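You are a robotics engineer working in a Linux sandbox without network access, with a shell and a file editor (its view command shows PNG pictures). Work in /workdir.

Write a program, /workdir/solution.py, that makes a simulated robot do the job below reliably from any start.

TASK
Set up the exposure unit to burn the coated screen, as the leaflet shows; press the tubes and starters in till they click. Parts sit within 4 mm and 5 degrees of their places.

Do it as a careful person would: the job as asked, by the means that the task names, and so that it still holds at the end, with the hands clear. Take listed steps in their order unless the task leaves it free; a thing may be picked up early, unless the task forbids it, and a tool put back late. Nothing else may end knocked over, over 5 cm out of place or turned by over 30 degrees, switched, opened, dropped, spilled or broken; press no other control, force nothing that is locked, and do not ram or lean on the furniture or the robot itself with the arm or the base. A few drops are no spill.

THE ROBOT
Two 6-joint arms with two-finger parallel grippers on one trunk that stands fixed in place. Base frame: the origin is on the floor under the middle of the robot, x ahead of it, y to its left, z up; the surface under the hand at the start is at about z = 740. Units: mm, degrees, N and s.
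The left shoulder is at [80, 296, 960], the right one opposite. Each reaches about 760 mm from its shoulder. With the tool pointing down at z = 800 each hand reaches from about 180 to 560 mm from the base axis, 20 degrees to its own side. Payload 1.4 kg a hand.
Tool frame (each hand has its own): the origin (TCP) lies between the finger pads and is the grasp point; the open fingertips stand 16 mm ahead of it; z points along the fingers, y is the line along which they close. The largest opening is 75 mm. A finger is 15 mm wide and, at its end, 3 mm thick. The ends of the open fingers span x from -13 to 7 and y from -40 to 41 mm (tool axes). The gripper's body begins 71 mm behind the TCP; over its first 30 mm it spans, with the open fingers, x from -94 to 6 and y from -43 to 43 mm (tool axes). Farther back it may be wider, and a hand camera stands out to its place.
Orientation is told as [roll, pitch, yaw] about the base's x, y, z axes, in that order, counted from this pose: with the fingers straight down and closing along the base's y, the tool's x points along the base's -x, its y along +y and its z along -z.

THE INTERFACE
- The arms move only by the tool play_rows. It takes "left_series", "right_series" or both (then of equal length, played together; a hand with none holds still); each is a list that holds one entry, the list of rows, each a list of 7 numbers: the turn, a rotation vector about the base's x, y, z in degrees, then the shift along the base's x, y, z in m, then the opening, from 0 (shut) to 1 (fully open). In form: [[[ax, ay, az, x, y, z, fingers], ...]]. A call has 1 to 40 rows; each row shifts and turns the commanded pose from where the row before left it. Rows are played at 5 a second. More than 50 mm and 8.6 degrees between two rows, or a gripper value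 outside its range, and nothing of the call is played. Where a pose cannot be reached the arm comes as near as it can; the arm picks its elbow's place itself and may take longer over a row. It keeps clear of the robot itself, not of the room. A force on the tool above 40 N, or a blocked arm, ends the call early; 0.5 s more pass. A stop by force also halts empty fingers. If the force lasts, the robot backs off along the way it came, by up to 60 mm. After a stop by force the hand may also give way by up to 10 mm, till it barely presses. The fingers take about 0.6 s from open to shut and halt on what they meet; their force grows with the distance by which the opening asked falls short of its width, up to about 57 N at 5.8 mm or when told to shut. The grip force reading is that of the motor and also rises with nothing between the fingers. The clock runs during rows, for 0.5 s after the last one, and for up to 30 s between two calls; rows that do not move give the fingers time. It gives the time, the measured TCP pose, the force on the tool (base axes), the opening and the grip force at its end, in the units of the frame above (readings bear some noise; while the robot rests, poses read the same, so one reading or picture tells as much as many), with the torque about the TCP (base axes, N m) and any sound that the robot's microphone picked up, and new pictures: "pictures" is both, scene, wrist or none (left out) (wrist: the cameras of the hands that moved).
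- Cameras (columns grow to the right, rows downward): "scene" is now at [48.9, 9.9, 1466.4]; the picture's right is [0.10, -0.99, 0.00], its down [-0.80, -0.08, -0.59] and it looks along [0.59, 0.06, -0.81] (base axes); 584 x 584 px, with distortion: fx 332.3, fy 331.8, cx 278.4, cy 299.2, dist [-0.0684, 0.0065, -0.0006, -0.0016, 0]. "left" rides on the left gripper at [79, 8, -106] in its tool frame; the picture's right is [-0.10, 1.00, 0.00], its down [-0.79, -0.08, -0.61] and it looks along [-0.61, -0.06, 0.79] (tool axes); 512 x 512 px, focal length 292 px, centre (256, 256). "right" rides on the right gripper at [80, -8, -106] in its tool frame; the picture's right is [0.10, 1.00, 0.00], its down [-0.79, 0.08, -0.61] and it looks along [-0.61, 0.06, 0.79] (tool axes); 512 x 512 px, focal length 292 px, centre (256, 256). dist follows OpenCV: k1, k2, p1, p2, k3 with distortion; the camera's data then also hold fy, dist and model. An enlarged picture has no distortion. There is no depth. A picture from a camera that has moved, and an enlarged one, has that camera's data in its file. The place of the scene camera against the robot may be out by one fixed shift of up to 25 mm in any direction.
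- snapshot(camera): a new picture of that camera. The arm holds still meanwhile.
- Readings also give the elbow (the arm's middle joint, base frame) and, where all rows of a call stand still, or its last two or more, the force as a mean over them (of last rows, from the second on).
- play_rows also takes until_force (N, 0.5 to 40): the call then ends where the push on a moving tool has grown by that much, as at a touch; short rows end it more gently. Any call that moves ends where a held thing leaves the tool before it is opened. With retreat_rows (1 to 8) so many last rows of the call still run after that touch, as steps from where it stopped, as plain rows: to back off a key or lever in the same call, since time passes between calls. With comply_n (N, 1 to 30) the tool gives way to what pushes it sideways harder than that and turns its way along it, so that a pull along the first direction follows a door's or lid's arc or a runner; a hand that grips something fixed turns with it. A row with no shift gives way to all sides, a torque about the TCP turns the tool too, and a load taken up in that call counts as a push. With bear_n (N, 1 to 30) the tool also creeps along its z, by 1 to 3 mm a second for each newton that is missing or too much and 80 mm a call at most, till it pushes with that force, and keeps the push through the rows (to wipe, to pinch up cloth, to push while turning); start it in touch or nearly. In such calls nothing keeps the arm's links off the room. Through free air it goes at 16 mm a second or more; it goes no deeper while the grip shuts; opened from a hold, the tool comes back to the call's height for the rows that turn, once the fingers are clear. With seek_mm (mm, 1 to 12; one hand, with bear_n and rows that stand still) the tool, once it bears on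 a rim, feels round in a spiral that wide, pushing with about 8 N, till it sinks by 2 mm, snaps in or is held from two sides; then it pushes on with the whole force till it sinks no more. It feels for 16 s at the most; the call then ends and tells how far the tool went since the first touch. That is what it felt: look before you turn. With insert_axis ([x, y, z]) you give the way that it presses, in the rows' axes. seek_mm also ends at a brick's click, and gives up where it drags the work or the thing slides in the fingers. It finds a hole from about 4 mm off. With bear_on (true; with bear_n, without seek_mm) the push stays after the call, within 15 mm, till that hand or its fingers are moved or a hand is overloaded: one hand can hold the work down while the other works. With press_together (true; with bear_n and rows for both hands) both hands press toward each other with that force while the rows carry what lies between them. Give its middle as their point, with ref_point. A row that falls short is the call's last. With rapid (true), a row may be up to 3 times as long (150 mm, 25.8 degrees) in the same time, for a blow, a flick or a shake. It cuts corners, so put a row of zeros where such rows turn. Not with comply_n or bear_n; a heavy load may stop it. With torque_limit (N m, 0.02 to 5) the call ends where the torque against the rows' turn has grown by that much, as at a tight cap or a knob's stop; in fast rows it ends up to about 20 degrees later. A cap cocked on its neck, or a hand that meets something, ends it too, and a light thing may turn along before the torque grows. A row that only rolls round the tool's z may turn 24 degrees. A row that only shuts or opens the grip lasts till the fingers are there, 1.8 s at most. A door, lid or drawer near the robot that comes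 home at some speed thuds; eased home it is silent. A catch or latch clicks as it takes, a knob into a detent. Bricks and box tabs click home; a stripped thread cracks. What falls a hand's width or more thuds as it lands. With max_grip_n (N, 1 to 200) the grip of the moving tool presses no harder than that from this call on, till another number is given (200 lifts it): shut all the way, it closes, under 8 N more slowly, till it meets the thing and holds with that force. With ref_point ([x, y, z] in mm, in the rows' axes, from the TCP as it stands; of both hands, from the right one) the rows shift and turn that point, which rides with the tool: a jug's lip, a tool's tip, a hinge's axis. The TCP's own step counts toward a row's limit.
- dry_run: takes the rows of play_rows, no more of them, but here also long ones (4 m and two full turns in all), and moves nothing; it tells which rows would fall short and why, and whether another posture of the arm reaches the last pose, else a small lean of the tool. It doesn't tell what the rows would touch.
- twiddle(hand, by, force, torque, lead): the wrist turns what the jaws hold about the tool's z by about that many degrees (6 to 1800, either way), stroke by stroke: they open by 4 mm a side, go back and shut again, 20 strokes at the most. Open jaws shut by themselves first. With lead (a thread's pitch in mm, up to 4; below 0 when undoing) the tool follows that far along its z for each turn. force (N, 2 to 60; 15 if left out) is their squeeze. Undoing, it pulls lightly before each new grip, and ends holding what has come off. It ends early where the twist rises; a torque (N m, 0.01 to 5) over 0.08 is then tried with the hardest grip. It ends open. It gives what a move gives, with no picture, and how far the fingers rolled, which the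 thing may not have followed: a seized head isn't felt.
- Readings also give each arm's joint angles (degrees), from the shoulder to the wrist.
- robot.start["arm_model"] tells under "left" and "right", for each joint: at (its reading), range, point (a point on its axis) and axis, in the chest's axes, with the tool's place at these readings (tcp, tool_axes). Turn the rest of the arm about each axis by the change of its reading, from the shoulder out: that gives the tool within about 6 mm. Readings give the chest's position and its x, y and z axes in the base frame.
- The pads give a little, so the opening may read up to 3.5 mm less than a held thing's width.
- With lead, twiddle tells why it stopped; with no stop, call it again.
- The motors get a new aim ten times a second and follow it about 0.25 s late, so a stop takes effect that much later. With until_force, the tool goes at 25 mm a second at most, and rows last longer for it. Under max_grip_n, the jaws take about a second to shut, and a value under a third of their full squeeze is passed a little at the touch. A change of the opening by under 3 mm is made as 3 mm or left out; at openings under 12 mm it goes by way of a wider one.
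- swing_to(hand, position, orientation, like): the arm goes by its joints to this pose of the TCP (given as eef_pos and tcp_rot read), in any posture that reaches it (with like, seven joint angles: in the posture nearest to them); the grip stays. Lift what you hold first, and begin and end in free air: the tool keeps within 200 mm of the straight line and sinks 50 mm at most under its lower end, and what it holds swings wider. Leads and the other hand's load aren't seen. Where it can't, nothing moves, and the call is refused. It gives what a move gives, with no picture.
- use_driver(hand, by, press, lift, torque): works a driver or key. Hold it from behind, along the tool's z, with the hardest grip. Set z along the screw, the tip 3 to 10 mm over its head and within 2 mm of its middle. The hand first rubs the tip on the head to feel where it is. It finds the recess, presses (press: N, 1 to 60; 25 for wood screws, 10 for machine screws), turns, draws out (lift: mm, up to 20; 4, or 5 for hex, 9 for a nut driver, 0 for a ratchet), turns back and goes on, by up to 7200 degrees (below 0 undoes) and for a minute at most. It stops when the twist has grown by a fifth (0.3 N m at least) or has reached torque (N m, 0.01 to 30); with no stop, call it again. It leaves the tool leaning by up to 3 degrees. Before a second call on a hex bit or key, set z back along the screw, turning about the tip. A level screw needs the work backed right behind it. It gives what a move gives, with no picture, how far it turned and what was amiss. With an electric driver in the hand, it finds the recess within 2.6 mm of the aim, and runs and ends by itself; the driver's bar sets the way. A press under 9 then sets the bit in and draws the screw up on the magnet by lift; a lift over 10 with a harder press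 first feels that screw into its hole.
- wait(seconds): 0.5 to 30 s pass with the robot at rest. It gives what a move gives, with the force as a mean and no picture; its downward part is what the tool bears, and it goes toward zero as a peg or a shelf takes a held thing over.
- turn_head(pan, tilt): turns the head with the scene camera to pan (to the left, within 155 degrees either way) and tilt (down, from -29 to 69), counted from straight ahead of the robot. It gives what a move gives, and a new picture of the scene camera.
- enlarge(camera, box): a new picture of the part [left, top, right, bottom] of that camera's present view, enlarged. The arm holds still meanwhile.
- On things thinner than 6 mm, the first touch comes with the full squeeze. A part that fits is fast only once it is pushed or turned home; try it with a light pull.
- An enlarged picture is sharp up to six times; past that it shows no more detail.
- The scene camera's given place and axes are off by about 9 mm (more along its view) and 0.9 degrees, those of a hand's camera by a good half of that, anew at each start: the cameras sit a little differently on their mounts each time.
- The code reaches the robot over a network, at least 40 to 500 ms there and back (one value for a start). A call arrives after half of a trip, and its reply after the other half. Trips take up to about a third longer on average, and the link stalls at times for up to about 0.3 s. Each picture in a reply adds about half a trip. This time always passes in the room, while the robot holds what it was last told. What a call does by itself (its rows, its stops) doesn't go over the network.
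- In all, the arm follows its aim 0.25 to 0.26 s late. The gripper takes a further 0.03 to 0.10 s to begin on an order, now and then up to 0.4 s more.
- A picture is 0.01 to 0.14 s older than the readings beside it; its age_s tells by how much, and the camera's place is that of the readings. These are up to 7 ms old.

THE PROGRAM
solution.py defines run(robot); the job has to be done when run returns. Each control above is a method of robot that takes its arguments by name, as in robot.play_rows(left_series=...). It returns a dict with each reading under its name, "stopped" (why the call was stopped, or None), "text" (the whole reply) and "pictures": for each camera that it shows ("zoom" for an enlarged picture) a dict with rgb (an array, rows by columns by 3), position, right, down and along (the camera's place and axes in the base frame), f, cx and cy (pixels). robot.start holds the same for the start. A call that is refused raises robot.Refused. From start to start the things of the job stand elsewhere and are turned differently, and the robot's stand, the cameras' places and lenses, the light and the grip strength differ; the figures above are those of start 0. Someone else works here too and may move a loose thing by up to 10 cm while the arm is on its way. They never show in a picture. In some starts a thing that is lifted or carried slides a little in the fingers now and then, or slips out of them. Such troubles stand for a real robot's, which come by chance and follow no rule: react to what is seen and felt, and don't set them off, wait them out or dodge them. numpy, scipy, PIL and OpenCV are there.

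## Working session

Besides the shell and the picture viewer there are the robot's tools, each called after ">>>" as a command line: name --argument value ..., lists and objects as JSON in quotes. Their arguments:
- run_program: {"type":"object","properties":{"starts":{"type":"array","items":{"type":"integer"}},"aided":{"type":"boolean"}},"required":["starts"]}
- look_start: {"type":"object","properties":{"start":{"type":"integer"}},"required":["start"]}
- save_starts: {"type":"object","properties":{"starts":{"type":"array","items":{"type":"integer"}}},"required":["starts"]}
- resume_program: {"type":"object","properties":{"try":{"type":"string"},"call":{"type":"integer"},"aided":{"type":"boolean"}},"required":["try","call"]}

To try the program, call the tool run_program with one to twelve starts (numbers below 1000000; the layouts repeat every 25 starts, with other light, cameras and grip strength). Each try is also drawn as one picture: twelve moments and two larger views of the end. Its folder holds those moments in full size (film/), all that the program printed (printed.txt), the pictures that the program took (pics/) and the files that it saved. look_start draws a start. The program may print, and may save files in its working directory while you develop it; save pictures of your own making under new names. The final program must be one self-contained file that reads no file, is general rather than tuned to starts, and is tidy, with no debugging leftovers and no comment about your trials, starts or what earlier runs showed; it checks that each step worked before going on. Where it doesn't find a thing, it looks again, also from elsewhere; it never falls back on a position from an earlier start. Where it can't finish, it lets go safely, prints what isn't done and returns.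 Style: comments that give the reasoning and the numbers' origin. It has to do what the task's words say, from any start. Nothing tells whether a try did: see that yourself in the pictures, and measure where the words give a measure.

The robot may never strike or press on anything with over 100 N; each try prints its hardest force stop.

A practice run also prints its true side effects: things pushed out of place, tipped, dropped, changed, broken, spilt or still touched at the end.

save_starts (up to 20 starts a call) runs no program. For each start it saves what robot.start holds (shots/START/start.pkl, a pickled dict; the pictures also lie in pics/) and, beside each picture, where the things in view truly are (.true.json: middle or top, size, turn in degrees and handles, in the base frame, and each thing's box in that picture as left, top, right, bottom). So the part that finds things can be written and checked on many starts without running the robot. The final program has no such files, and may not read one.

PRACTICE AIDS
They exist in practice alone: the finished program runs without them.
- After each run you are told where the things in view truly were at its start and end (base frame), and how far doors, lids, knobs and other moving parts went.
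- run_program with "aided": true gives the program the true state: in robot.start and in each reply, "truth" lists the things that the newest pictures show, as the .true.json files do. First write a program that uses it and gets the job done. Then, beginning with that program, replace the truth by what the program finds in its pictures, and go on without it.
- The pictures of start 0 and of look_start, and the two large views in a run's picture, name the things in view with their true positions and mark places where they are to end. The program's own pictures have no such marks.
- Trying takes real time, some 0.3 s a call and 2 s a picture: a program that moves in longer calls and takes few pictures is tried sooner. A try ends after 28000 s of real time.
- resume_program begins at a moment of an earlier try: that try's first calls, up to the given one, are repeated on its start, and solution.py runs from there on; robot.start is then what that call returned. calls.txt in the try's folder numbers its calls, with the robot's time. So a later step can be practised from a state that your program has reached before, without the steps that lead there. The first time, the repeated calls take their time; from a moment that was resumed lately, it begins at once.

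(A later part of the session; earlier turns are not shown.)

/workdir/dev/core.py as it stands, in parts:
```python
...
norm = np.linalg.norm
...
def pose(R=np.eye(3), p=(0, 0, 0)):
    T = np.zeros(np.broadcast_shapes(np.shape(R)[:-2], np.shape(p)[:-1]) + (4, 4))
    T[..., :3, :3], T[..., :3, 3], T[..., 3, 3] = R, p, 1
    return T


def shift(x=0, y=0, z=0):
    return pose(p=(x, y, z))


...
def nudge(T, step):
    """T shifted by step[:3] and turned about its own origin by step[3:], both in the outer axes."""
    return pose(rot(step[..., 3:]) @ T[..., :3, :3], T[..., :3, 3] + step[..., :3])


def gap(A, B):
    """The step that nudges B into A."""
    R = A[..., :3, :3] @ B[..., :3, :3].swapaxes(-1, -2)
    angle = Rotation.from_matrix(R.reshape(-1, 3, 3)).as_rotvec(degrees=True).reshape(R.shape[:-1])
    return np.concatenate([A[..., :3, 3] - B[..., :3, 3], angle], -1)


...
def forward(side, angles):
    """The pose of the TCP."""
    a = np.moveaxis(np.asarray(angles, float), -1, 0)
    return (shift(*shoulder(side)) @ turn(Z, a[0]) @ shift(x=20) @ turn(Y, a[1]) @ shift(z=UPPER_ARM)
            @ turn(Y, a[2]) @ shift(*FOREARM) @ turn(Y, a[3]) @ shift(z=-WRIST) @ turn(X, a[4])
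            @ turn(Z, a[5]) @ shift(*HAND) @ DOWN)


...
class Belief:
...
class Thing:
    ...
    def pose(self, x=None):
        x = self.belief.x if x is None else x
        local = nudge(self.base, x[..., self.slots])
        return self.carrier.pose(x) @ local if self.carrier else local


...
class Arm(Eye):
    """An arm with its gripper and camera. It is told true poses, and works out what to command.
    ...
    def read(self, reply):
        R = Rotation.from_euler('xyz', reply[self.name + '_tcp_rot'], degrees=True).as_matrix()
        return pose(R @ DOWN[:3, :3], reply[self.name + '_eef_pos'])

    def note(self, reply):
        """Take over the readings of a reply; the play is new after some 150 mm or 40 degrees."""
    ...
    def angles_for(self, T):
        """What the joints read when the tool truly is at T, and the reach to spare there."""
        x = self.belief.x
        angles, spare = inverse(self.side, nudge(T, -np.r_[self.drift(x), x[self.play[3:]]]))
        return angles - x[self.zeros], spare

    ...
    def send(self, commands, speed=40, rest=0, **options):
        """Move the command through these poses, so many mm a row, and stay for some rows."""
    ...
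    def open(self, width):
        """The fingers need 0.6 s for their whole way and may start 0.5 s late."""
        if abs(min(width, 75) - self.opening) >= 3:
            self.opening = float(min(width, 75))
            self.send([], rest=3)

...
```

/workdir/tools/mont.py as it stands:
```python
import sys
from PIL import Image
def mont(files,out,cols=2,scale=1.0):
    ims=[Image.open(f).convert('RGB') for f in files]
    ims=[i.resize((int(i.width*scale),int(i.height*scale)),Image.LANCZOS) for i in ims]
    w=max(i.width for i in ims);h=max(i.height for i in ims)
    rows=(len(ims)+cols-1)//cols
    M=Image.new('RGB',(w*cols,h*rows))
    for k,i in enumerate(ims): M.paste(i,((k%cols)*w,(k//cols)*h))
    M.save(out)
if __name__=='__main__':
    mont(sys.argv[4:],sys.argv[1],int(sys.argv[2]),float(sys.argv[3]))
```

```bash
cd /workdir && sed -n 1,133p src/30_shapes.py
```

```text
# ------------------------------------------------------------------------------------------------
# The things of the job, with sizes measured in close pictures. Flat things have their origin in
# the middle of the underside and their back toward +y; round ones have it in their centre and
# their axis along z.
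# ------------------------------------------------------------------------------------------------

TABLE = 740.
ROWS = (-45, 0, 45)  # y of the lamps in the case
TUBE_X, SOCKET_X = -24, 78


def corner_guides(x, y, length, thickness, bottom, top):
    """Four black angles around a rectangle of half sizes x and y, with a lead-in of 2 mm."""
    def section(inner):
        outer = inner + thickness
        return [(outer, bottom), (inner, bottom), (inner, top - 2), (inner + 2, top), (outer, top)]
    return mirrored([(prism('x', x + thickness - length, x + thickness, section(y)), 'black'),
                     (prism('y', y + thickness - length, y + thickness, section(x)), 'black')], X, Y)


def shifted(solids, x=0, y=0):
    return [(points + (x, y, 0), *rest) for points, *rest in solids]


def case_solids():
    solids = [(block(-102, 102, -78, 78, 0, 8), 'floor'), (block(-30, 30, -88, -80, 56, 56.2), 'yellow')]
    solids += mirrored([(block(-114, 114, 78, 90, 0, 56), 'blue', 1.2)], Y)
    solids += mirrored([(block(102, 114, -78, 78, 0, 56), 'blue', 1.2)], X)
    solids += corner_guides(109, 85, 30, 5, 56, 65)
    clip = mirrored([(prism('x', 54, 62, [(11.2, 8), (8.2, 8), (8.2, 28.1), (10.7, 30), (11.2, 30)]), 'white')], Y)
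    clip += [(block(54, 62, -8.2, 8.2, 8, 20), 'white'),
             (prism('y', -11, 11, [(69.5, 8), (75.5, 8), (75.5, 37.3), (71.5, 37.3), (69.5, 35.3)]), 'white')]
    socket = [(lathe([(15, 8), (15, 21)]), 'black'), (lathe([(11, 21), (11, 21.05)]), 'hole')]
    for y in ROWS:
        solids += shifted(mirrored(clip, X), TUBE_X, y) + shifted(socket, SOCKET_X, y)
    return solids


def glass_solids():
    tab_and_pin = [(block(83, 104.5, -4.8, 4.8, 4, 30), 'black', 1.5),
                   (lathe([(2.9, 4), (2.9, 23.3), (1.7, 24.5)], 35, 68, 16), 'mirror')]
    return ([(block(-103, 103, -79, 79, 0, 4), 'clear')] + mirrored([(block(-108, 108, 79, 84, 0, 4), 'black')], Y)
            + mirrored([(block(103, 108, -79, 79, 0, 4), 'black')] + tab_and_pin, X)
            + shifted(corner_guides(75.9, 55.9, 16, 4, 4, 14), y=-2))


def film_solids():
    return ([(block(-60, 60, -63, 49, 0, .6), 'film'), (block(-55, 55, 49, 63, 0, 12.1), 'orange'),
             (lathe([(11.25, .6), (11.25, .65)], 0, 2), 'black')]
            + mirrored([(lathe([(3.7, 12.1), (3.7, 12.15)], 35, 56, 16), 'hole')], X))


def screen_solids():
    return ([(block(-59, 59, -39, 39, 0, 1.6), 'purple')] + mirrored([(block(-75, 75, 39, 55, 0, 20), 'beech', 1)], Y)
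            + mirrored([(block(59, 75, -39, 39, 0, 20), 'beech', 1)], X))


def pad_solids():
    peg = [(lathe([(3.8, 23.7), (3.8, 38.8), (2.6, 40)], 37, 0, 16), 'mirror')]
    return [(block(-57.5, 57.5, -37.5, 37.5, 0, 19.4), 'black'), (block(-57.5, 57.5, -37.5, 37.5, 19.4, 23.7), 'beech', 1),
            (block(-6, 6, -25, 25, 23.7, 47), 'beech', 1.5)] + mirrored(peg, X)


def weight_solids():
    bore = [(lathe([(4.7, 18), (4.7, 18.06)], sides=16), 'hole')]
    return [(lathe([(18, -18), (18, 18)], sides=32), 'mirror')] + mirrored(bore, Z)


def starter_solids():
    return [(lathe([(8.8, -18), (10.5, -16.6), (10.5, 6)]), 'white'), (lathe([(10.5, 6), (10.5, 12)]), 'green'),
            (lathe([(10.5, 12), (10.5, 17.3), (9.1, 18)]), 'white')]


def tube_solids():
    return [(lathe([(7.72, -59.3), (7.72, 59.3)]), 'lamp')] + mirrored([(lathe([(7.9, 59.3), (7.9, 68)]), 'cap')], Z)


def board_solids():
    return [(block(-150, 150, -170, 170, 0, 9), 'board')]


def lamp_board_solids():
    cradle = [(block(-4, 4, -12, 12, 9, 13), 'cradle')] + mirrored([(block(-4, 4, 9, 12, 13, 21), 'cradle')], Y)
    return board_solids() + [solid for x in (-115, -11) for y in (-142, -94, -46) for solid in shifted(cradle, x, y)]


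def leaflet_solids():
    """The foot of the leaflet, which leans back, and the room that it takes up with its stand."""
    return [(prism('x', -215, 215, [(0, 0), (3, 0), (23, 100), (20, 100)]), 'white'),
            (prism('x', -215, 215, [(20, 100), (23, 100), (63, 300), (60, 300)]), 'hand'),
            (block(-220, 220, -5, 150, 0, 300), 'clear')]


# A finger as (z, x of its slanting back edge, thickness) in the tool's frame; its straight edge is at x = 6.5.
FINGER = np.array([(16, -7, 2.7), (8, -14, 4.3), (-2, -23, 5.9), (-14, -38, 8.7), (-28, -58, 14.8),
                   (-42, -78, 23), (-55, -97, 31), (-71, -97, 31)])
TIP = FINGER[0, 0]


@functools.cache
def fingertips(width):
    """The outline of the fingers' last 44 mm as their own camera sees it."""
    rings = [[(6.5, width / 2, z), (6.5, width / 2 + thickness, z), (-7.1 - .84 * (TIP - z), width / 2 + thickness, z),
              (-7.1 - .84 * (TIP - z), width / 2 + .038 * (TIP - z), z)] for z, _, thickness in FINGER[:5]]
    model = Model(mirrored([(np.array(a + b), 'finger') for a, b in zip(rings, rings[1:])], Y))
    z, y = model.edges[..., 2], model.edges[:, :1, 1]
    joint = (z[:, 0] == z[:, 1]) & (z[:, 0] < TIP)
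    inner_crease = (model.normals[..., 0] > .9).any(1) & (model.normals[..., 1] * np.sign(y) < -.9).any(1)
    keep = ~joint & ~inner_crease & (model.normals.prod(1).sum(1) < .9)
    model.edges, model.normals, model.rounding = model.edges[keep], model.normals[keep], model.rounding[keep]
    return model


@functools.cache
def hand_model(width):
    """The gripper, a little oversize, as something that hides other things."""
    rings = [block(back - 1, 7, width / 2 - .3, width / 2 + thickness + .7, z + .7, z) for z, back, thickness in FINGER]
    fingers = [(np.vstack(rings[a:b + 1]), 'hand') for a, b in ((0, 2), (2, 3), (3, 4), (4, 7))]
    return Model(mirrored(fingers, Y) + [(block(-96, 12, -48, 48, -170, -66), 'hand')])


@functools.cache
def hand_points(width):
    """Points that stand for the gripper, its camera and the wrist, and the room that each needs."""
    points = []
    for z in (16, 12, 8, 3, -2, -8, -14, -21, -28, -42, -55):
        back, thickness = (np.interp(-z, -FINGER[:, 0], FINGER[:, k]) for k in (1, 2))
        points += [(x, side * (width / 2 + y), z) for x in np.linspace(6.5, back, min(7, int(3 - back / 7)))
                   for y in (0, thickness) for side in (1, -1)]
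    points += [(x, y, z) for x in (6, -44, -94) for y in (-43, -15, 15, 43) for z in (-71, -101)]
    points += [(x, y, z) for x, z in ((89, -98), (69, -114), (105, -119), (40, -110)) for y in (-21, 0, 21)]
    room = .02 * norm(np.array(points) - (0, 0, TIP), axis=1)  # the hand may lean a degree more than is known
    return np.array(points + [(-44, 0, -120), (-44, 0, -166)], float), np.r_[room, 36, 45]
```

```bash
cd /workdir && cat > solution.py <<'E'
import sys
sys.path.insert(0,'/workdir/dev')
from dbg import *
def run(robot):
    robot.start['pictures']=robot.snapshot(camera='left')['pictures'];arm=Arm(robot,Belief(),'left');arm.opening=0.
    arm.command=nudge(arm.reading,np.array([-1.3,.7,-4.8,0,.2,-.3]));arm.lag=np.array([-.1,1.9,-.6,-.1,-.1,-.1])
    T=shift(z=-1)@arm.pose();print('angles',arm.angles)
    def cmd(force,h=0):
        angles=arm.angles_for(shift(z=h)@T)[0]
        levers=gap(forward(arm.side,angles+.01*np.eye(6)),forward(arm.side,angles))[:,2]/np.radians(10)
        return nudge(forward(arm.side,angles-np.degrees(levers*force/arm.STIFFNESS)),arm.lag)
    def play(force,n,h=0,rest=0,**k):
        c=cmd(force,h);s=gap(c,arm.command);arm.command=c
        r=robot.play_rows(left_series=[[np.r_[s[3:]/n,s[:3]/n/1000,0].tolist()]*n+[[0.]*7]*rest],**k);arm.note(r)
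        print(force,n,h,'t',r['t'],'at',arm.reading[:3,3].round(1),'lag %.0f'%norm(gap(c,arm.reading)[:3]),'F',arm.force,'snaps',arm.snaps,r['text'].partition('heard:')[2][:8].strip(),(r['stopped'] or '')[:70])
        if r['stopped']: arm.command=arm.reading
        return r['stopped']
    for force,n,h in ((11,2,0),(4,1,3),(4,1,6),(11,2,3),(11,2,6),(11,2,9)):
        play(0,4,h);play(force,n)
        if arm.snaps: break
    play(0,4)
E
```

```text
(no output)
```

>>> resume_program --try "017_start3" --call 218

```text
start 3: the program ran to its end; ended at 416 s after 14 calls; force stops 0; side effects: uv starter is still touched; picture: runs/020_start3/film.png
truly, at the start (base frame, mm): exposure case middle [573.0, -12.0, 772.0], turned 97.0 degrees; glass plate middle [677.0, 404.0, 764.0], turned -161.0 degrees; film positive middle [627.0, -237.0, 755.0], turned 27.0 degrees; coated screen middle [411.0, 399.0, 759.0], turned 108.0 degrees; pressure pad middle [714.0, -438.0, 770.0], turned -96.0 degrees; steel weight middle [400.0, 259.0, 767.0], turned -124.0 degrees; steel weight middle [550.0, 223.0, 767.0], turned 141.0 degrees; lamp tube middle [485.0, -434.0, 757.0], turned -93.0 degrees; lamp starter middle [520.0, -380.0, 759.0], turned 110.0 degrees; lamp tube middle [405.0, -180.0, 756.0], turned 89.0 degrees; lamp starter middle [392.0, -381.0, 759.0], turned -88.0 degrees; lamp tube middle [475.0, -270.0, 761.0], turned -89.0 degrees; lamp starter middle [445.0, -511.0, 750.0], turned -158.0 degrees; lamp board middle [521.0, -334.0, 750.0], turned -89.0 degrees; glass board middle [533.0, 344.0, 744.0], turned -91.0 degrees; folded teal t-shirt middle [555.0, -729.0, 792.0], turned -90.0 degrees
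truly, at the end (base frame, mm): exposure case middle [571.0, -8.0, 772.0], turned 88.0 degrees; glass plate middle [677.0, 404.0, 764.0], turned -161.0 degrees; film positive middle [627.0, -237.0, 755.0], turned 27.0 degrees; coated screen middle [411.0, 399.0, 759.0], turned 108.0 degrees; pressure pad middle [714.0, -438.0, 770.0], turned -96.0 degrees; steel weight middle [550.0, 223.0, 767.0], turned 141.0 degrees; lamp tube middle [525.0, -30.0, 768.0], turned 88.0 degrees; lamp starter middle [618.0, 69.0, 772.0], turned 53.0 degrees; lamp tube middle [615.0, -33.0, 768.0], turned 88.0 degrees; lamp starter middle [392.0, -381.0, 759.0], turned -88.0 degrees; lamp tube middle [570.0, -32.0, 768.0], turned -92.0 degrees; lamp starter middle [445.0, -511.0, 751.0], turned -158.0 degrees; glass board middle [533.0, 344.0, 744.0], turned -91.0 degrees; exposure leaflet middle [846.0, -119.0, 873.0], turned -88.0 degrees; lamp board middle [521.0, -334.0, 750.0], turned -89.0 degrees
angles [-27.4   62.23 -31.11 -65.8   23.25  35.26]
0 4 0 t 398.9 at [612.1  62.1 793.4] lag 3 F [ 0.9 -1.8 -0.6] snaps 0  
11 2 0 t 400.1 at [609.6  61.  787.9] lag 87 F [-0.9  0.4  9.9] snaps 0  
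0 4 3 t 401.7 at [612.   62.5 793.2] lag 1 F [-10.6   4.5   0.7] snaps 0  
4 1 0 t 402.6 at [611.7  62.3 790.9] lag 33 F [ 4.5 -4.2  6.6] snaps 0  
0 4 6 t 404.2 at [612.2  62.5 794.4] lag 3 F [-0.6 -1.1 -2.6] snaps 0  
4 1 0 t 405.3 at [611.5  62.1 791.5] lag 34 F [ 5.2 -3.   4.6] snaps 0  
0 4 3 t 406.9 at [612.3  62.3 795.5] lag 2 F [0.3 0.  0.9] snaps 0  
11 2 0 t 408.2 at [609.7  61.8 787.6] lag 87 F [-6.3  3.4 11.5] snaps 0  
0 4 6 t 409.8 at [611.7  62.6 795.4] lag 2 F [-6.6  2.9  0.4] snaps 0  
11 2 0 t 410.9 at [609.5  61.7 788.5] lag 87 F [ 6.1 -4.4  8.7] snaps 0  
0 4 9 t 412.6 at [611.6  62.8 797.3] lag 3 F [-9.1  5.6  0.2] snaps 0  
11 2 0 t 413.8 at [609.9  61.4 788. ] lag 87 F [-6.6  3.7  9.6] snaps 0  
0 4 0 t 415.5 at [611.4  61.8 792.6] lag 2 F [-9.9  4.9  1.7] snaps 0
```

```bash
cd /workdir && cat > tools/show.sh <<'E'
#!/bin/bash
# show.sh run c0 c1
awk -v a=$2 -v b=$3 '{if(match($0,/ c[0-9]+ /)) c=substr($0,RSTART+2,RLENGTH-3)+0} c>=a&&c<=b{print}' runs/$1/log.txt | sed 's/  */ /g; s/; the commanded pose is now.*//' | cut -c1-${4:-200}
E
tools/show.sh 017_start3 461 471; echo; tools/show.sh 017_start1 432 438; cat > tools/snaps.py <<'E'
import sys,re,numpy as np
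for f in sys.argv[1:]:
    L=open(f+'/log.txt').read().splitlines();kind=None;o={}
    for i,l in enumerate(L):
        if l.startswith('>> carry'): lean=l[l.index('lean')+5:l.index(')')];kind=None
        if l.strip().startswith('look') and kind is None: kind=l.split()[2]
        if 'heard: snap' in l:
            P=[x for x in L[:i+1] if ' lag ' in x][-2:]
            v=lambda x,a,b:np.array(re.findall(r'-?\d+\.\d*',x[x.index(a):x.index(b)]),float)
            o.setdefault(kind,[]).append('[%s: F%.0f>%.0f dz%.1f]'%(lean,v(P[0],' F ',' w ')[2],v(P[1],' F ',' w ')[2],v(P[1],' at ',' lag ')[2]-v(P[0],' at ',' lag ')[2]))
    print(f[-10:],*[k+' '+' '.join(v) for k,v in o.items()])
E
python tools/snaps.py runs/016* runs/017*
```

```text
 l c462 t884 at [611.5 63.2 814. ] lag [ 6.5 -1.2 9.8 0.1 -2.1 0.7] F [ 6. -4. 0.] w 19.9
 miss [ 0.5 -0.7 3.6 0.2 -0.4 0.1]
 look87 left case True sc [0.65, 0.66] n 997 innov [-0. -0.5 0.3 0. -0. 0.1] moved [ 0. -0. 0. -0. 0. 0.]
 look87 left starter True sc [0.91] n 85 innov [-0.1 1.9 -0.1 0.2 -0.4 -0. ] moved [-0.1 2. -0.1 0.2 -0.6 -0. ]
 l c464 t886 at [613.6 61.7 816.4] lag [ 5. -2.8 7.3 0. -1.6 0.6] F [-10. 7. 1.] w 19.9
 miss [-1.5 -1.5 -2.3 -0. 0.6 -0.1]
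 displacement 2.4 (1, 1, 0)
 l c465 t887 at [612.9 61. 811. ] lag [ 4.3 -3.7 6.8 0. -1.6 0.5] F [-10. 6. 1.] w 19.9
 miss [-0.7 -0.9 -0.6 -0. -0. -0.1]
 displacement 1.2 (1, 1, 0)
 l c466 t888 at [612.8 58.1 809. ] lag [ 3.7 -1.7 2.7 0.2 -1.4 0.5] F [-0. 1. 1.] w 19.9
 miss [-0.7 2. -4. 0.1 0.2 -0. ]
 l c467 t889 at [612.3 58.4 803.4] lag [ 4.2 -2. 2.3 0. -1.5 0.4] F [-7. 4. 2.] w 19.9
 miss [-0.2 1.6 -4.5 0. 0.1 -0.1]
 l c468 t890 at [612.4 58.4 803.1] lag [ 4.1 -2.1 -3.4 0. -1.6 0.4] F [-3. 2. 4.] w 19.9
 miss [ -0.3 1.6 -10.2 0. 0.1 -0.1]
 l c469 t892 at [610.9 59. 794.9] lag [-12.7 4.3 -19.4 1.6 3. -0.3] F [ 6. -3. 4.] w 19.9 heard: snap
 push 4 miss [ 1.3 0.9 0.9 -0.2 -0.2 -0.3]
>> press . c469 01:18:50
<< press True
 l c470 t893 at [611.5 58.4 796.2] lag [ 3.7 -3.1 4.5 0. -1.6 -0. ] F [-6. 4. 0.] w 19.9
 miss [-0.6 0.6 -2.4 -0. 0. -0.5]
>> let_go . c470 01:18:52
 l c471 t895 at [612.5 57.3 796.5] lag [ 2.7 -2. 4.2 0.2 -1.3 0.1] F [1. 0. 1.] w 31.0

 r c432 t655 at [555.1 11.1 800.3] lag [ 4.9 -0.6 3.8 -0.2 -1.1 -0.7] F [ 1. 1. -0.] w 19.9
 miss [-0.1 1. -0.9 0.1 0.1 0.2]
 displacement 1.0 (1, 1, 0)
 r c433 t656 at [555.1 10.2 795.8] lag [ 4.9 1.2 5. 0.2 -1.4 -0.4] F [ 4. 5. -0.] w 19.9
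 miss [-0.1 1.9 1. 0.3 -0.3 0.3]
 r c434 t657 at [555.4 11.4 794.4] lag [ 4.6 0.1 0.3 0. -1.3 -0.5] F [-2. -1. 3.] w 19.9
 miss [-0.4 0.7 -3.6 0.2 -0.1 0.2]
 r c435 t658 at [555.4 11.3 794.1] lag [ 4.7 0.3 -5.4 0. -1.3 -0.5] F [-2. -0. 5.] w 19.9
 miss [-0.4 0.8 -9.3 0.2 -0.1 0.2]
 r c436 t658 at [554.8 11.1 793.4] lag [-11.8 -9.3 -27.3 -2.3 2.9 -0.1] F [-0. 1. 6.] w 19.9
 push 4 miss [ 0.2 1. -5.6 0.2 -0.4 0.1]
>> press . c436 01:15:57
 r c437 t660 at [554. 11.1 785.6] lag [-19.9 -14.4 -31.7 -3.5 5. 0.2] F [1. 2. 7.] w 19.9 heard: snap
 push 6 miss [ 1.1 1.1 2.1 0.2 -0.5 0.2]
<< press True
 r c438 t661 at [555. 11.2 788.3] lag [ 4. -0.7 0.1 -0.4 -0.9 -0.4] F [ 2. 3. -0.] w 19.9
 miss [-1. -0.1 -3.7 -0.3 0.2 0.2]
>> let_go . c438 01:16:03
016_start0 tube [25: F9>10 dz-0.9] [25: F14>17 dz-1.9] [20: F10>13 dz-2.0] starter [0: F10>13 dz-1.0] [55: F10>12 dz-2.1] [10: F14>20 dz-1.8]
016_start5 tube [18: F15>19 dz-0.6] [18: F18>23 dz-2.5] [0: F15>18 dz-0.6] starter [5: F16>18 dz-1.1] [55: F6>5 dz-8.0] [10: F13>16 dz-1.2]
017_start1 tube [0: F12>14 dz-0.7] [15: F12>16 dz-0.4] [15: F12>15 dz-1.3] starter [20: F19>24 dz-3.5] [30: F5>7 dz-7.3] [40: F6>7 dz-7.8]
017_start2 tube [15: F7>10 dz-0.7] [15: F15>19 dz-2.1] [0: F9>12 dz-1.1] starter [0: F7>2 dz-7.8] [55: F10>9 dz-7.8] [5: F4>4 dz-8.4]
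017_start3 tube [25: F12>15 dz-1.0] [25: F7>9 dz0.0] [20: F1>0 dz-4.8] starter [40: F4>4 dz-8.2]
017_start4 tube [0: F15>18 dz-0.5] [10: F15>20 dz-1.3] [15: F19>23 dz-3.0] starter [0: F6>4 dz-7.2] [55: F18>21 dz-2.7] [0: F13>15 dz-2.4]
017_start7 tube [20: F12>16 dz-0.6] [18: F12>16 dz-1.3] [25: F1>1 dz-3.6] starter [35: F4>4 dz-8.1] [55: F14>0 dz4.7] [55: F1>2 dz-5.1]
017_start8 tube [20: F8>10 dz-0.6] [20: F9>12 dz-0.9] [20: F6>8 dz-0.6] starter [10: F16>20 dz-1.9] [5: F5>4 dz-7.3] [5: F6>6 dz-7.7]
```

```bash
cd /workdir && python - <<'E'
s=open('solution.py').read()
s=s[:s.index('    for force,n,h in')]+'''    for force in (21,24,27,30,33):
        play(5,1);play(10,1);play(15,1);play(force,1,rapid=True)
        if arm.snaps: break
    play(0,4)
'''
open('solution.py','w').write(s)
E
```

```text
(no output)
```

>>> resume_program --try "017_start3" --call 218

```text
start 3: the program ran to its end; ended at 408 s after 10 calls; force stops 0; side effects: uv starter is still touched; picture: runs/021_start3/film.png
truly, at the start (base frame, mm): exposure case middle [573.0, -12.0, 772.0], turned 97.0 degrees; glass plate middle [677.0, 404.0, 764.0], turned -161.0 degrees; film positive middle [627.0, -237.0, 755.0], turned 27.0 degrees; coated screen middle [411.0, 399.0, 759.0], turned 108.0 degrees; pressure pad middle [714.0, -438.0, 770.0], turned -96.0 degrees; steel weight middle [400.0, 259.0, 767.0], turned -124.0 degrees; steel weight middle [550.0, 223.0, 767.0], turned 141.0 degrees; lamp tube middle [485.0, -434.0, 757.0], turned -93.0 degrees; lamp starter middle [520.0, -380.0, 759.0], turned 110.0 degrees; lamp tube middle [405.0, -180.0, 756.0], turned 89.0 degrees; lamp starter middle [392.0, -381.0, 759.0], turned -88.0 degrees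; lamp tube middle [475.0, -270.0, 761.0], turned -89.0 degrees; lamp starter middle [445.0, -511.0, 750.0], turned -158.0 degrees; lamp board middle [521.0, -334.0, 750.0], turned -89.0 degrees; glass board middle [533.0, 344.0, 744.0], turned -91.0 degrees; folded teal t-shirt middle [555.0, -729.0, 792.0], turned -90.0 degrees
truly, at the end (base frame, mm): exposure case middle [571.0, -8.0, 772.0], turned 88.0 degrees; glass plate middle [677.0, 404.0, 764.0], turned -161.0 degrees; film positive middle [627.0, -237.0, 755.0], turned 27.0 degrees; coated screen middle [411.0, 399.0, 759.0], turned 108.0 degrees; pressure pad middle [714.0, -438.0, 770.0], turned -96.0 degrees; steel weight middle [550.0, 223.0, 767.0], turned 141.0 degrees; lamp tube middle [525.0, -30.0, 768.0], turned 88.0 degrees; lamp starter middle [618.0, 69.0, 770.0], turned 52.0 degrees; lamp tube middle [615.0, -33.0, 768.0], turned 88.0 degrees; lamp starter middle [392.0, -381.0, 759.0], turned -88.0 degrees; lamp tube middle [570.0, -32.0, 768.0], turned -92.0 degrees; lamp starter middle [445.0, -511.0, 751.0], turned -158.0 degrees; glass board middle [533.0, 344.0, 744.0], turned -91.0 degrees; exposure leaflet middle [846.0, -119.0, 873.0], turned -88.0 degrees; lamp board middle [521.0, -334.0, 750.0], turned -89.0 degrees
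angles [-27.4   62.23 -31.11 -65.8   23.25  35.26]
5 1 0 t 398.3 at [611.   61.2 790.6] lag 41 F [ 0.8 -1.4  5.5] snaps 0  
10 1 0 t 399.3 at [610.3  61.2 788.7] lag 80 F [ 0.6 -1.2  8.8] snaps 0  
15 1 0 t 400.4 at [608.8  61.7 786.2] lag 117 F [ 3.5 -3.1 14.9] snaps 0  
21 1 0 t 401.9 at [611.6  61.3 792. ] lag 169 F [-5.9  2.7  2.1] snaps 0  stopped in row 1 (left hand): the arm was blocked; the commanded pose 
5 1 0 t 402.9 at [610.7  60.9 789.8] lag 41 F [-6.   3.1  6.4] snaps 0  
10 1 0 t 404.0 at [609.3  59.7 787.3] lag 79 F [-5.5  1.3 12.9] snaps 0  
15 1 0 t 405.1 at [608.3  61.2 784.4] lag 115 F [-4.4  2.8 18.1] snaps 0  
24 1 0 t 406.6 at [610.7  61.  790.6] lag 189 F [-10.5   6.5   1.1] snaps 1 snap
st stopped in row 1 (left hand): the arm was blocked; the commanded pose 
0 4 0 t 408.3 at [611.5  60.9 791.6] lag 3 F [ 6.6 -4.5  3.4] snaps 1
```

```bash
cd /workdir && tools/show.sh 017_start2 500 528 170 | grep -v '^ *[lr] c' | head -50; python tools/mont.py v/a.png 3 .9 runs/017_start2/ov/{106,107,109,118,129,134}.jpg
```

```text
>> lower screen c500 01:17:25
 look106 right case True sc [0.8] n 58 innov [ 0.3 1.1 0.9 0.4 0.4 -0.2] moved [ 0. -0. 0. 0. 0. 0.]
 look106 right screen True sc [0.76, 0.76] n 447 innov [ 0.8 -1.4 0.5 -0.1 0. -0.3] moved [ 0.4 -0.4 0. -0. -0. -0.2]
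 look106 right pad True sc [0.7, 0.71] n 341 innov [-0.2 -0.1 -0.7 -1.4 0.7 0.1] moved [-0. 0. 0. -0.1 0. -0.1]
 miss [-1.2 -1.5 -3.6 -0.2 0.2 0. ]
 look107 right case False sc [0.88] n 16 innov [ 0. -0. -0. 0. 0. -0.] moved [0. 0. 0. 0. 0. 0.]
 look107 right screen True sc [0.71, 0.71] n 443 innov [ 1. -1. 0.1 -0. 0.1 -0.1] moved [ 0.1 -0.1 0. 0. 0. -0.1]
 look107 right pad True sc [0.73, 0.73] n 342 innov [ 0.1 0.2 -0.4 -1. 0.5 -0.2] moved [ 0. 0.1 0. -0.1 0. -0. ]
 miss [ 1. -0.8 -0.3 -0.1 0.1 -0. ]
 displacement 1.3 (1, 1, 0)
 miss [ 0.2 -0.4 0.2 -0.1 0.1 0.1]
 miss [-1.9 -1.6 -4.1 -0.8 0.6 0.1]
 miss [-3.9 -3.7 -8.9 -1.6 1.1 -0.1]
 miss [ -4.2 -5.8 -13.5 -2.2 1.5 -0.2]
 push 4 miss [ -3.4 -5.6 -13.8 -2.5 1. -0.1]
 miss [ 1.3 3.2 9.7 0.8 -0.8 0.1]
 look108 right case False sc [0.4, 0.36] n 16 innov [ 0.6 -0.1 0.8 0.1 -0.5 -0.1] moved [0. 0. 0. 0. 0. 0.]
 look108 right screen True sc [0.74, 0.73] n 304 innov [ 0.2 -1. 2.3 0.2 -0.2 0.1] moved [-0. -0.1 0. 0. -0. 0. ]
 look108 right pad True sc [0.66, 0.66] n 341 innov [-0.1 0.3 0.7 -0.6 0.2 -0. ] moved [-0. 0.1 0.2 -0.1 0.1 -0. ]
 miss [-2.1 -0.7 -4.5 -0.2 0.2 0.1]
 look109 right case False sc [0.0, 0.0] n 0 innov [-1.2 -0.1 1.3 -1.2 1. -0.5] moved [0. 0. 0. 0. 0. 0.]
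 look109 right screen True sc [0.75, 0.75] n 443 innov [-0.2 -0.9 -1. 0. 0.2 0.1] moved [-0. -0. -0. 0. 0. 0.]
 look109 right pad True sc [0.7, 0.72] n 340 innov [-0.4 -0.1 -1.2 -1. 0.6 0.4] moved [-0. 0. -0. 0. -0. -0.]
 miss [ 0.1 -2.2 -7.6 -0.8 0.8 -0.2]
 displacement 3.0 (1, 1, 0)
 miss [ 0.9 0.9 3.1 0.1 -0.4 -0. ]
 displacement 1.5 (1, 1, 0)
 miss [ 0.8 0.7 -0.2 0.1 -0.3 0.1]
 displacement 1.3 (1, 1, 0)
 miss [-0.8 -0.5 0.3 -0.2 0.2 -0. ]
 miss [-1.9 -1.7 -3.9 -0.7 0.7 0. ]
 miss [-3.6 -4.2 -8.5 -1.5 1.2 -0.3]
 miss [ -3.2 -6.6 -12.8 -2.3 1.5 -0.4]
 push 4 miss [ -2.6 -7.1 -13.4 -2.5 1.1 -0.2]
 miss [ 0.6 0.9 7.2 0.4 -0.4 -0.2]
 look110 right case False sc [0.87] n 13 innov [-0.1 0.1 -0. 0. -0. 0. ] moved [0. 0. 0. 0. 0. 0.]
 look110 right screen True sc [0.69, 0.69] n 428 innov [ 0.2 -0.5 0.4 -0.1 0.2 0. ] moved [ 0. -0. 0. -0. 0. 0.]
 look110 right pad True sc [0.71, 0.75] n 342 innov [-0.2 -0.4 -1.2 -0.9 0.5 0.2] moved [-0. -0.1 -0.3 -0.3 0.2 0. ]
 miss [-2.8 -1.1 -5. -0.5 0.5 0. ]
 look111 right case False sc [0.85] n 14 innov [-0.1 0. -0.2 -0. 0.2 0. ] moved [0. 0. 0. 0. 0. 0.]
 look111 right screen True sc [0.76, 0.77] n 443 innov [ 0.5 -0.5 -0.1 0.1 0.1 0.1] moved [ 0. -0. -0. 0. 0. 0.]
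 look111 right pad True sc [0.7, 0.72] n 342 innov [-0.5 0.4 -0.1 -0.5 0.3 -0.2] moved [-0.1 0.1 0. -0. 0. -0. ]
 miss [ 0.3 -0.8 -4.5 -0. 0.5 0. ]
 displacement 0.9 (1, 1, 0)
```

View /workdir/v/a.png

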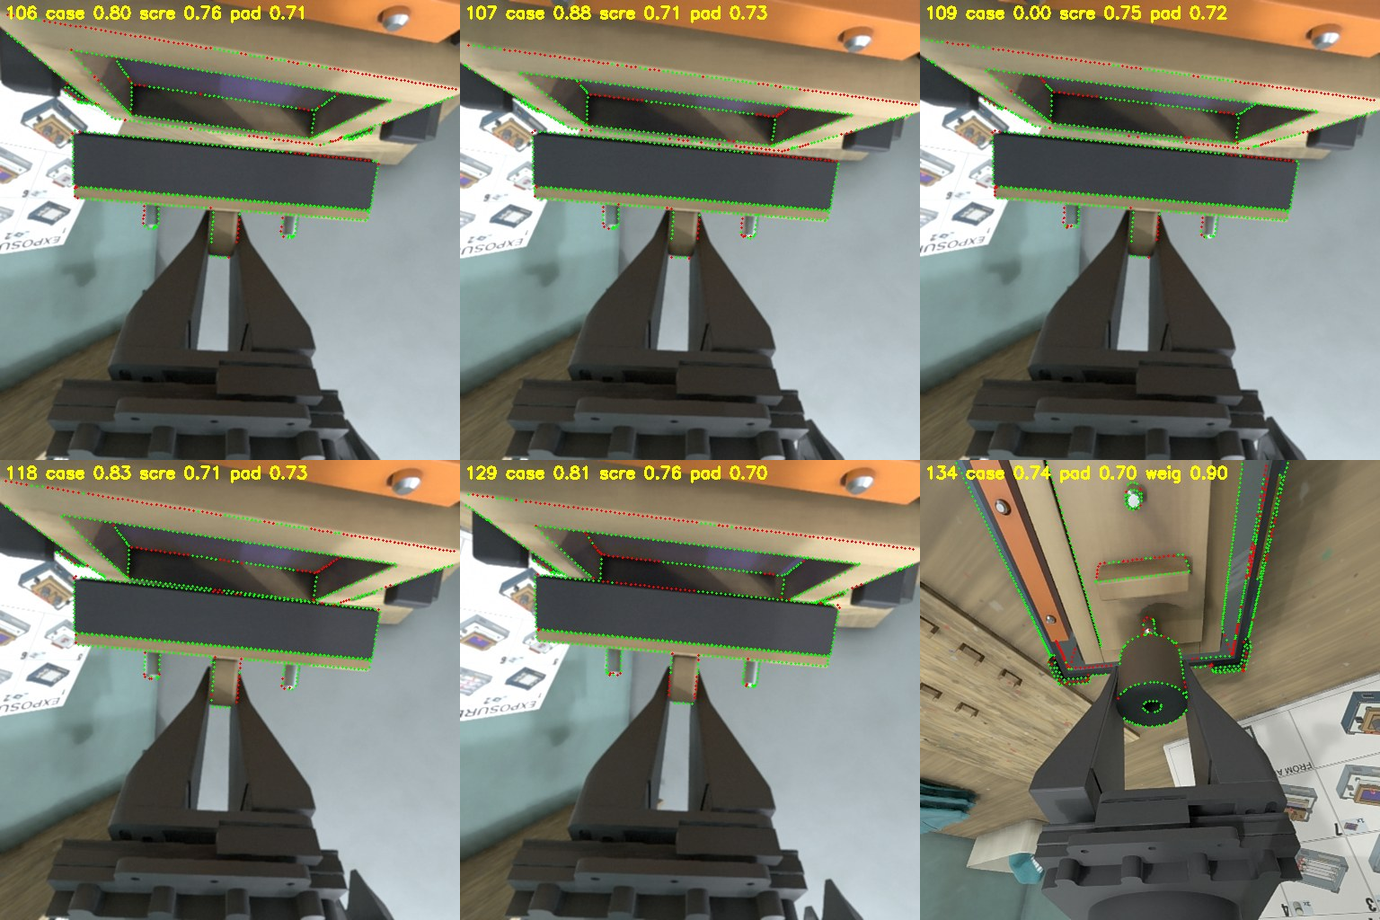

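```bash
cd /workdir && tools/show.sh 017_start1 305 342 170 | grep -v '^ *[lr] c' | head -44; python tools/mont.py v/a.png 3 .9 runs/017_start1/ov/{066,067,069,078,080,089}.jpg
```

```text
 miss [ 4.3 -0.9 5.4 -0. -0.3 -0.1]
 miss [ 0.4 -0. 0. 0.4 -0.2 0.1]
 look65 right starter True sc [0.8, 0.81] n 186 innov [ 1.6 1.2 -1.3 -0.6 1. -0. ] moved [-0.2 -0. 0.2 0.8 -1.3 0. ]
<< lift None
>> lower case c307 01:12:55
 look66 right case True sc [0.57, 0.57] n 1142 innov [ 0.7 0.5 0.4 -0.2 -0.1 -0.2] moved [ 0. 0.1 0. -0. -0. -0. ]
 look66 right starter True sc [0.86] n 84 innov [-0.4 1.8 0.2 0.2 0.2 -0. ] moved [ 0. 0.4 -0. 0. 0.1 -0. ]
 miss [ 1.5 -1.3 2.6 0.1 -0.3 -0.3]
 look67 right case True sc [0.59, 0.59] n 1085 innov [-0. 0.3 0.2 -0. -0. -0.1] moved [ 0. 0. -0. 0. 0. -0.]
 look67 right starter True sc [0.94] n 73 innov [ 0.5 -0.1 0.4 0.1 0.4 -0. ] moved [ 0.1 -0. 0.1 0. 0.1 -0. ]
 miss [-0.7 -0.6 -2.5 -0. -0.1 0.1]
 displacement 0.9 (1, 1, 0)
 miss [ 0.1 -0.8 -0.5 -0.2 0.2 0. ]
 miss [-0.2 -1. -6. -0.1 0.4 -0. ]
 miss [ -0.2 -1.1 -11.8 -0.1 0.4 0.1]
 push 4 miss [ 0.3 -1.3 -8.3 0.2 0.3 -0.1]
 miss [ 3.5 3.4 14. 0.9 -0.9 0.1]
 look68 right case True sc [0.57, 0.57] n 1106 innov [ 1.2 -1. 0.8 0. -0. -0.2] moved [-0. -0. 0. -0. -0. -0.]
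 look68 right starter True sc [0.92] n 71 innov [ 0. 0.7 -0.7 0.1 0.3 -0. ] moved [ 0.1 0.1 -0.1 0. 0.1 -0. ]
 miss [-1. -1.6 -5.5 -0.1 0.4 0.1]
 look69 right case True sc [0.55, 0.55] n 1090 innov [ 0.4 -0.3 0.1 -0. -0.1 -0.2] moved [-0. -0. 0. 0. -0. -0.]
 look69 right starter True sc [0.92] n 74 innov [ 0.1 0.3 0.4 0. 0.2 -0. ] moved [ 0. 0.1 0. 0. 0.1 -0. ]
 miss [-0.6 -2.5 -3.8 -0.4 0.7 0. ]
 displacement 2.9 (1, 1, 0)
 miss [-1.8 -1. -7.2 -0.7 0.5 0.1]
 displacement 2.5 (1, 1, 0)
 miss [-0.1 1.9 3.7 0.2 -0.3 0. ]
 displacement 2.0 (1, 1, 0)
 miss [-0.6 -1.8 -1. -0.1 0.3 -0.2]
 miss [-0.8 -0.9 -5.7 -0.1 0.2 -0.1]
 miss [ -1.3 -0.2 -11.9 -0.1 0.5 0. ]
 push 4 miss [-0.2 -0.4 -7.6 0.2 0.3 -0.1]
 miss [ 0.7 2.2 10.3 0.8 -0.7 0. ]
 look70 right case True sc [0.57, 0.57] n 1111 innov [ 0.9 -0.9 0.5 -0. -0. -0.1] moved [-0. -0. 0. -0. -0. -0.]
 look70 right starter True sc [0.94] n 73 innov [ 0.2 0.4 0.6 0.1 0.3 -0. ] moved [ 0. 0.1 0.1 0. 0.1 -0. ]
 miss [ 0.6 -0.8 -2.1 0. -0.1 -0.1]
 look71 right case True sc [0.58, 0.58] n 1117 innov [-0.3 0.7 0. 0. -0. -0.2] moved [ 0. 0. -0. 0. 0. 0.]
 look71 right starter True sc [0.94] n 74 innov [-0.1 -0. -0.2 0. 0.1 -0. ] moved [-0. -0. -0. 0. 0. -0.]
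 miss [-1. -0.9 -4.1 -0.2 0.3 -0.2]
 displacement 1.6 (1, 1, 0)
 miss [ 0.8 0.4 1. -0.1 0.2 -0.1]
 displacement 1.0 (1, 1, 0)
 miss [-0.8 -0.9 -5.4 -0.2 0.2 0.2]
 miss [-2.5 -1.3 -8.7 -0.3 0.4 0.1]
```

View /workdir/v/a.png

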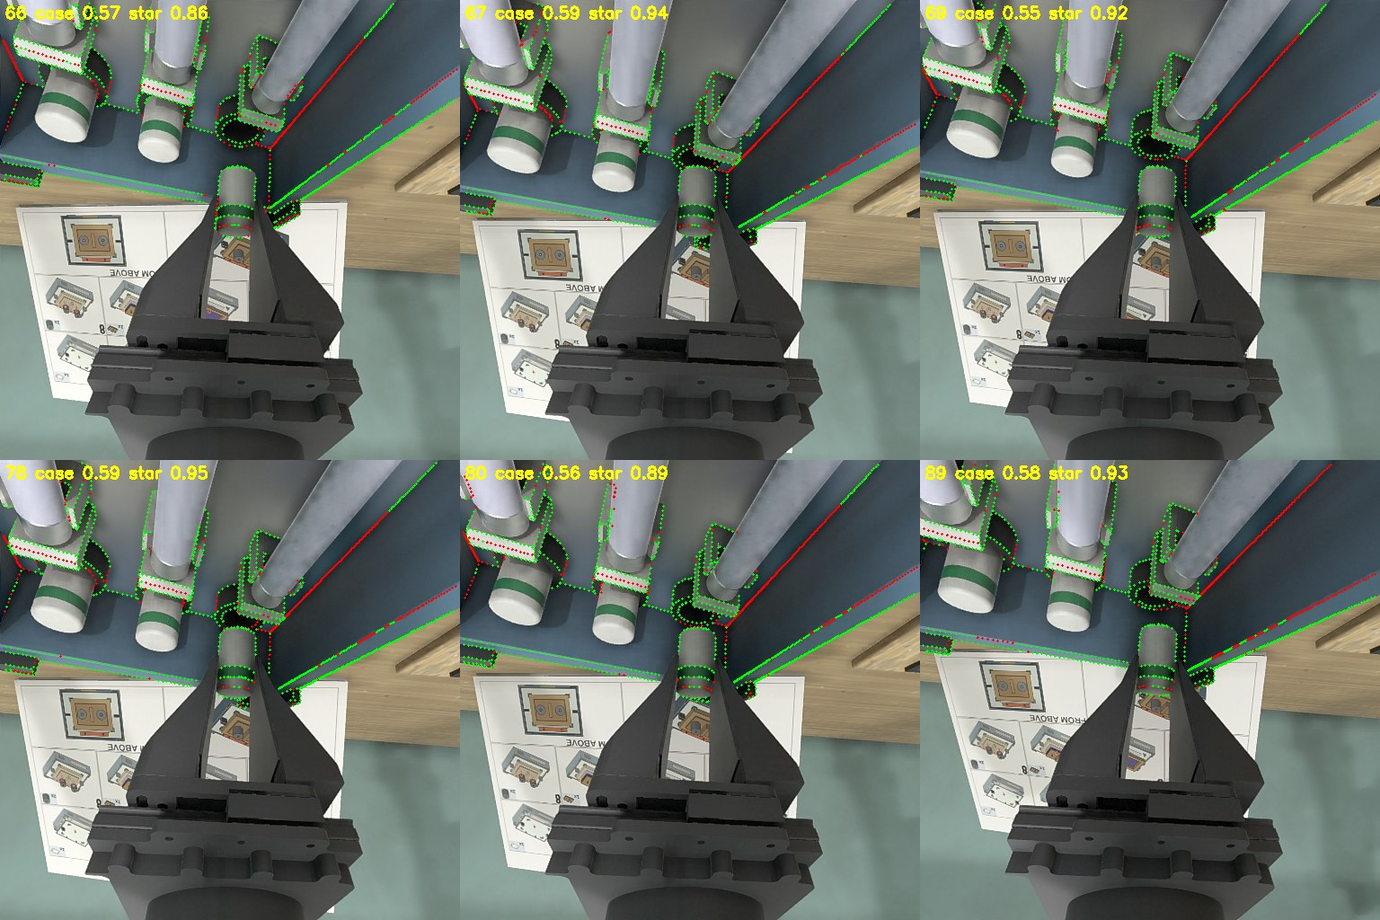

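```bash
cd /workdir && tools/show.sh 017_start1 311 317 170 | grep  '^ *[lr] c'; tools/show.sh 017_start2 505 512 170 | grep  '^ *[lr] c'; tools/show.sh 017_start2 655 664 170 | grep -v look
```

```text
 r c312 t491 at [555.7 13.8 807.5] lag [ 1.3 -1.3 -3.5 -0.3 -0.3 0.3] F [-1. -0. 0.] w 19.7
 r c313 t492 at [555.1 14. 796.5] lag [ 1.4 -2.1 -4. -0.5 -0.2 0.3] F [-2. -2. -0.] w 19.7
 r c314 t493 at [555.3 14.2 796. ] lag [ 1.3 -2.3 -9.6 -0.4 0. 0.2] F [-3. -3. 2.] w 19.7
 r c315 t494 at [555.3 14.3 795.8] lag [ 1.3 -2.3 -15.4 -0.4 0. 0.3] F [1. 2. 5.] w 19.7
 r c316 t495 at [554.8 14.5 795.2] lag [-13.9 -11.5 -35.7 -2.3 4. 0.5] F [5. 3. 5.] w 19.7
 r c317 t496 at [551.5 9.7 803.8] lag [ 4.7 2. 10.7 0.6 -1.3 0.4] F [-0. -0. -2.] w 19.7
 r c506 t767 at [394.2 99.6 891.4] lag [ 3. -0.2 2.1 0.3 -0.5 0.3] F [-0. -0. 0.] w 11.2
 r c507 t768 at [395. 99.3 881.8] lag [ 3.4 -0.6 2.3 0.1 -0.4 0.4] F [0. 0. 1.] w 11.2
 r c508 t769 at [397. 100.4 880.9] lag [ 1.4 -1.6 -2.2 -0.5 0.1 0.3] F [0. 1. 2.] w 11.2
 r c509 t769 at [398.8 102.3 880.5] lag [-0.4 -3.4 -7.2 -1.3 0.7 0.2] F [ 0. -0. 2.] w 11.2
 r c510 t770 at [398.9 104.3 879.9] lag [ -0.5 -5.3 -12. -1.9 1. 0.1] F [-3. -3. 3.] w 11.2
 r c511 t772 at [398.1 104.1 877.8] lag [-13.4 -20.6 -46. -7.4 5.3 -0.2] F [-3. -3. 5.] w 11.2
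 r c512 t773 at [393.6 96.1 893.8] lag [ 4.2 2.5 12.2 1.1 -1.3 0.4] F [ 2. 2. -2.] w 11.2
 l c655 t982 at [440.6 80.8 888. ] lag [ 3.5 -2.5 4.5 -0.4 -1.1 -0.2] F [-1. 0. -4.] w 35.4
 l c657 t983 at [441.7 79.8 879.9] lag [ 1.9 -2.5 3. -0.8 -0.6 -0.1] F [-3. 2. -2.] w 35.4
 miss [-1.6 0.1 -1.5 -0.4 0.5 0. ]
 l c659 t984 at [439.6 80.5 874.7] lag [ 2.7 -2.9 2.6 -0.9 -0.6 -0.2] F [-3. 0. -0.] w 35.4
 miss [ 0.8 -0.5 -0.4 -0.1 0. -0.1]
 displacement 0.9 (1, 1, 0)
 l c660 t985 at [439.8 78.9 866.1] lag [ 3.3 -1.8 1.7 -0.7 -0.5 -0.1] F [ 1. -1. -2.] w 35.4
 miss [ 0.6 1.1 -0.9 0.2 0.1 0.1]
 l c661 t986 at [439.7 79. 863.7] lag [ 3.4 -1.9 -0.7 -0.7 -0.4 -0.2] F [-0. -0. 0.] w 35.4
 miss [ 0.7 1. -3.3 0.2 0.2 0.1]
 l c662 t987 at [439.7 78.6 863.7] lag [ 3.5 -1.6 -5.6 -0.7 -0.3 -0.2] F [ 6. -3. 2.] w 35.4
 miss [ 0.7 1.4 -8.2 0.3 0.3 0.1]
 l c663 t988 at [440.1 79.2 863.5] lag [ 3.1 -2.2 -10.2 -0.6 -0.1 -0.3] F [ 6. -4. 4.] w 35.4
 miss [ 0.3 0.8 -12.8 0.4 0.5 -0. ]
 l c664 t988 at [440.1 79.4 862.4] lag [ -1.5 0.3 -22.5 0.5 1.5 -0.3] F [ 5. -3. 11.] w 35.4
 push 4 miss [ 0.3 0.6 -13.6 0.5 0.6 -0. ]
```

```bash
cd /workdir && cat > dev/exp.py <<'E'
from dbg import *
def rig(robot,name,lag,free):
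    robot.start['pictures']=robot.snapshot(camera=name)['pictures'];arm=Arm(robot,Belief(),name);arm.opening=0.
    arm.command=nudge(arm.reading,np.array(lag));arm.lag=np.array(free);return arm
def cmd(arm,T,force):
    angles=arm.angles_for(T)[0]
    levers=gap(forward(arm.side,angles+.01*np.eye(6)),forward(arm.side,angles))[:,2]/np.radians(10)
    return nudge(forward(arm.side,angles-np.degrees(levers*force/arm.STIFFNESS)),arm.lag)
def wiggle(arm,f,radii=(2,4,6,8,10,12)):
    T=arm.pose()
    def say(*a): print(*a,gap(arm.pose(),T).round(1),arm.force.round(),arm.snaps)
    arm.send([cmd(arm,T,f)],15);say('load')
    for r in radii:
        for half in (0,1):
            arm.send([cmd(arm,shift(r*np.cos(a),r*np.sin(a))@T,f) for a in np.radians(np.arange(4)*45+180*half)],15);say(r)
        if gap(arm.pose(),T)[2]<-5: break
E
cat > solution.py <<'E'
import sys
sys.path.insert(0,'/workdir/dev')
from exp import *
def run(robot):
    wiggle(rig(robot,'right',[1.3,-2.3,-15.4,-.4,0,.3],[1.3,-1.3,-3.5,-.3,-.3,.3]),2)
E
```

```text
(no output)
```

>>> resume_program --try "017_start1" --call 315

```text
start 1: the program ran to its end; ended at 498 s after 4 calls; force stops 0; side effects: uv starter is still touched; picture: runs/022_start1/film.png
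truly, at the start (base frame, mm): exposure case middle [474.0, -16.0, 772.0], turned -16.0 degrees; glass plate middle [544.0, 308.0, 764.0], turned -88.0 degrees; film positive middle [579.0, -224.0, 755.0], turned 173.0 degrees; coated screen middle [363.0, 426.0, 759.0], turned 178.0 degrees; pressure pad middle [600.0, -438.0, 772.0], turned -148.0 degrees; steel weight middle [311.0, 208.0, 767.0], turned -141.0 degrees; steel weight middle [371.0, 179.0, 767.0], turned 159.0 degrees; lamp tube middle [337.0, -255.0, 761.0], turned -91.0 degrees; lamp starter middle [431.0, -274.0, 759.0], turned 68.0 degrees; lamp tube middle [385.0, -256.0, 761.0], turned -91.0 degrees; lamp starter middle [406.0, -557.0, 750.0], turned -82.0 degrees; lamp tube middle [508.0, -452.0, 757.0], turned 91.0 degrees; lamp starter middle [361.0, -458.0, 759.0], turned 14.0 degrees; lamp board middle [477.0, -322.0, 750.0], turned -91.0 degrees; glass board middle [469.0, 306.0, 744.0], turned -88.0 degrees; folded teal t-shirt middle [505.0, -729.0, 792.0], turned -90.0 degrees
truly, at the end (base frame, mm): exposure case middle [474.0, -16.0, 772.0], turned -16.0 degrees; glass plate middle [544.0, 308.0, 764.0], turned -88.0 degrees; film positive middle [579.0, -224.0, 755.0], turned 173.0 degrees; coated screen middle [363.0, 426.0, 759.0], turned 178.0 degrees; pressure pad middle [600.0, -438.0, 772.0], turned -148.0 degrees; steel weight middle [311.0, 208.0, 767.0], turned -141.0 degrees; steel weight middle [371.0, 179.0, 767.0], turned 159.0 degrees; lamp tube middle [451.0, -9.0, 768.0], turned 164.0 degrees; lamp starter middle [550.0, -36.0, 770.0], turned 54.0 degrees; lamp tube middle [439.0, -52.0, 768.0], turned 164.0 degrees; lamp starter middle [562.0, 7.0, 772.0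], turned 137.0 degrees; lamp tube middle [463.0, 35.0, 768.0], turned 165.0 degrees; lamp starter middle [538.0, -80.0, 770.0], turned -35.0 degrees; exposure leaflet middle [821.0, -49.0, 873.0], turned -77.0 degrees; glass board middle [469.0, 306.0, 744.0], turned -88.0 degrees; lamp board middle [477.0, -322.0, 750.0], turned -91.0 degrees
load [-2.  -1.6 -2.9 -0.5  0.3  0.1] [-7. -7.  2.] 0
2 [-1.7 -0.8 -6.6 -0.4  0.3  0. ] [3. 2. 1.] 0
2 [-1.3 -2.7 -6.9 -0.2  0.  -0.1] [-2. -3.  1.] 0
```

```bash
cd /workdir && cat > solution.py <<'E'
import sys
sys.path.insert(0,'/workdir/dev')
from exp import *
def run(robot):
    wiggle(rig(robot,'right',[-0.5,-5.3,-12.,-1.9,1.,0.1],[3.,-0.2,2.1,0.3,-0.5,0.3]),2)
E
```

```text
(no output)
```

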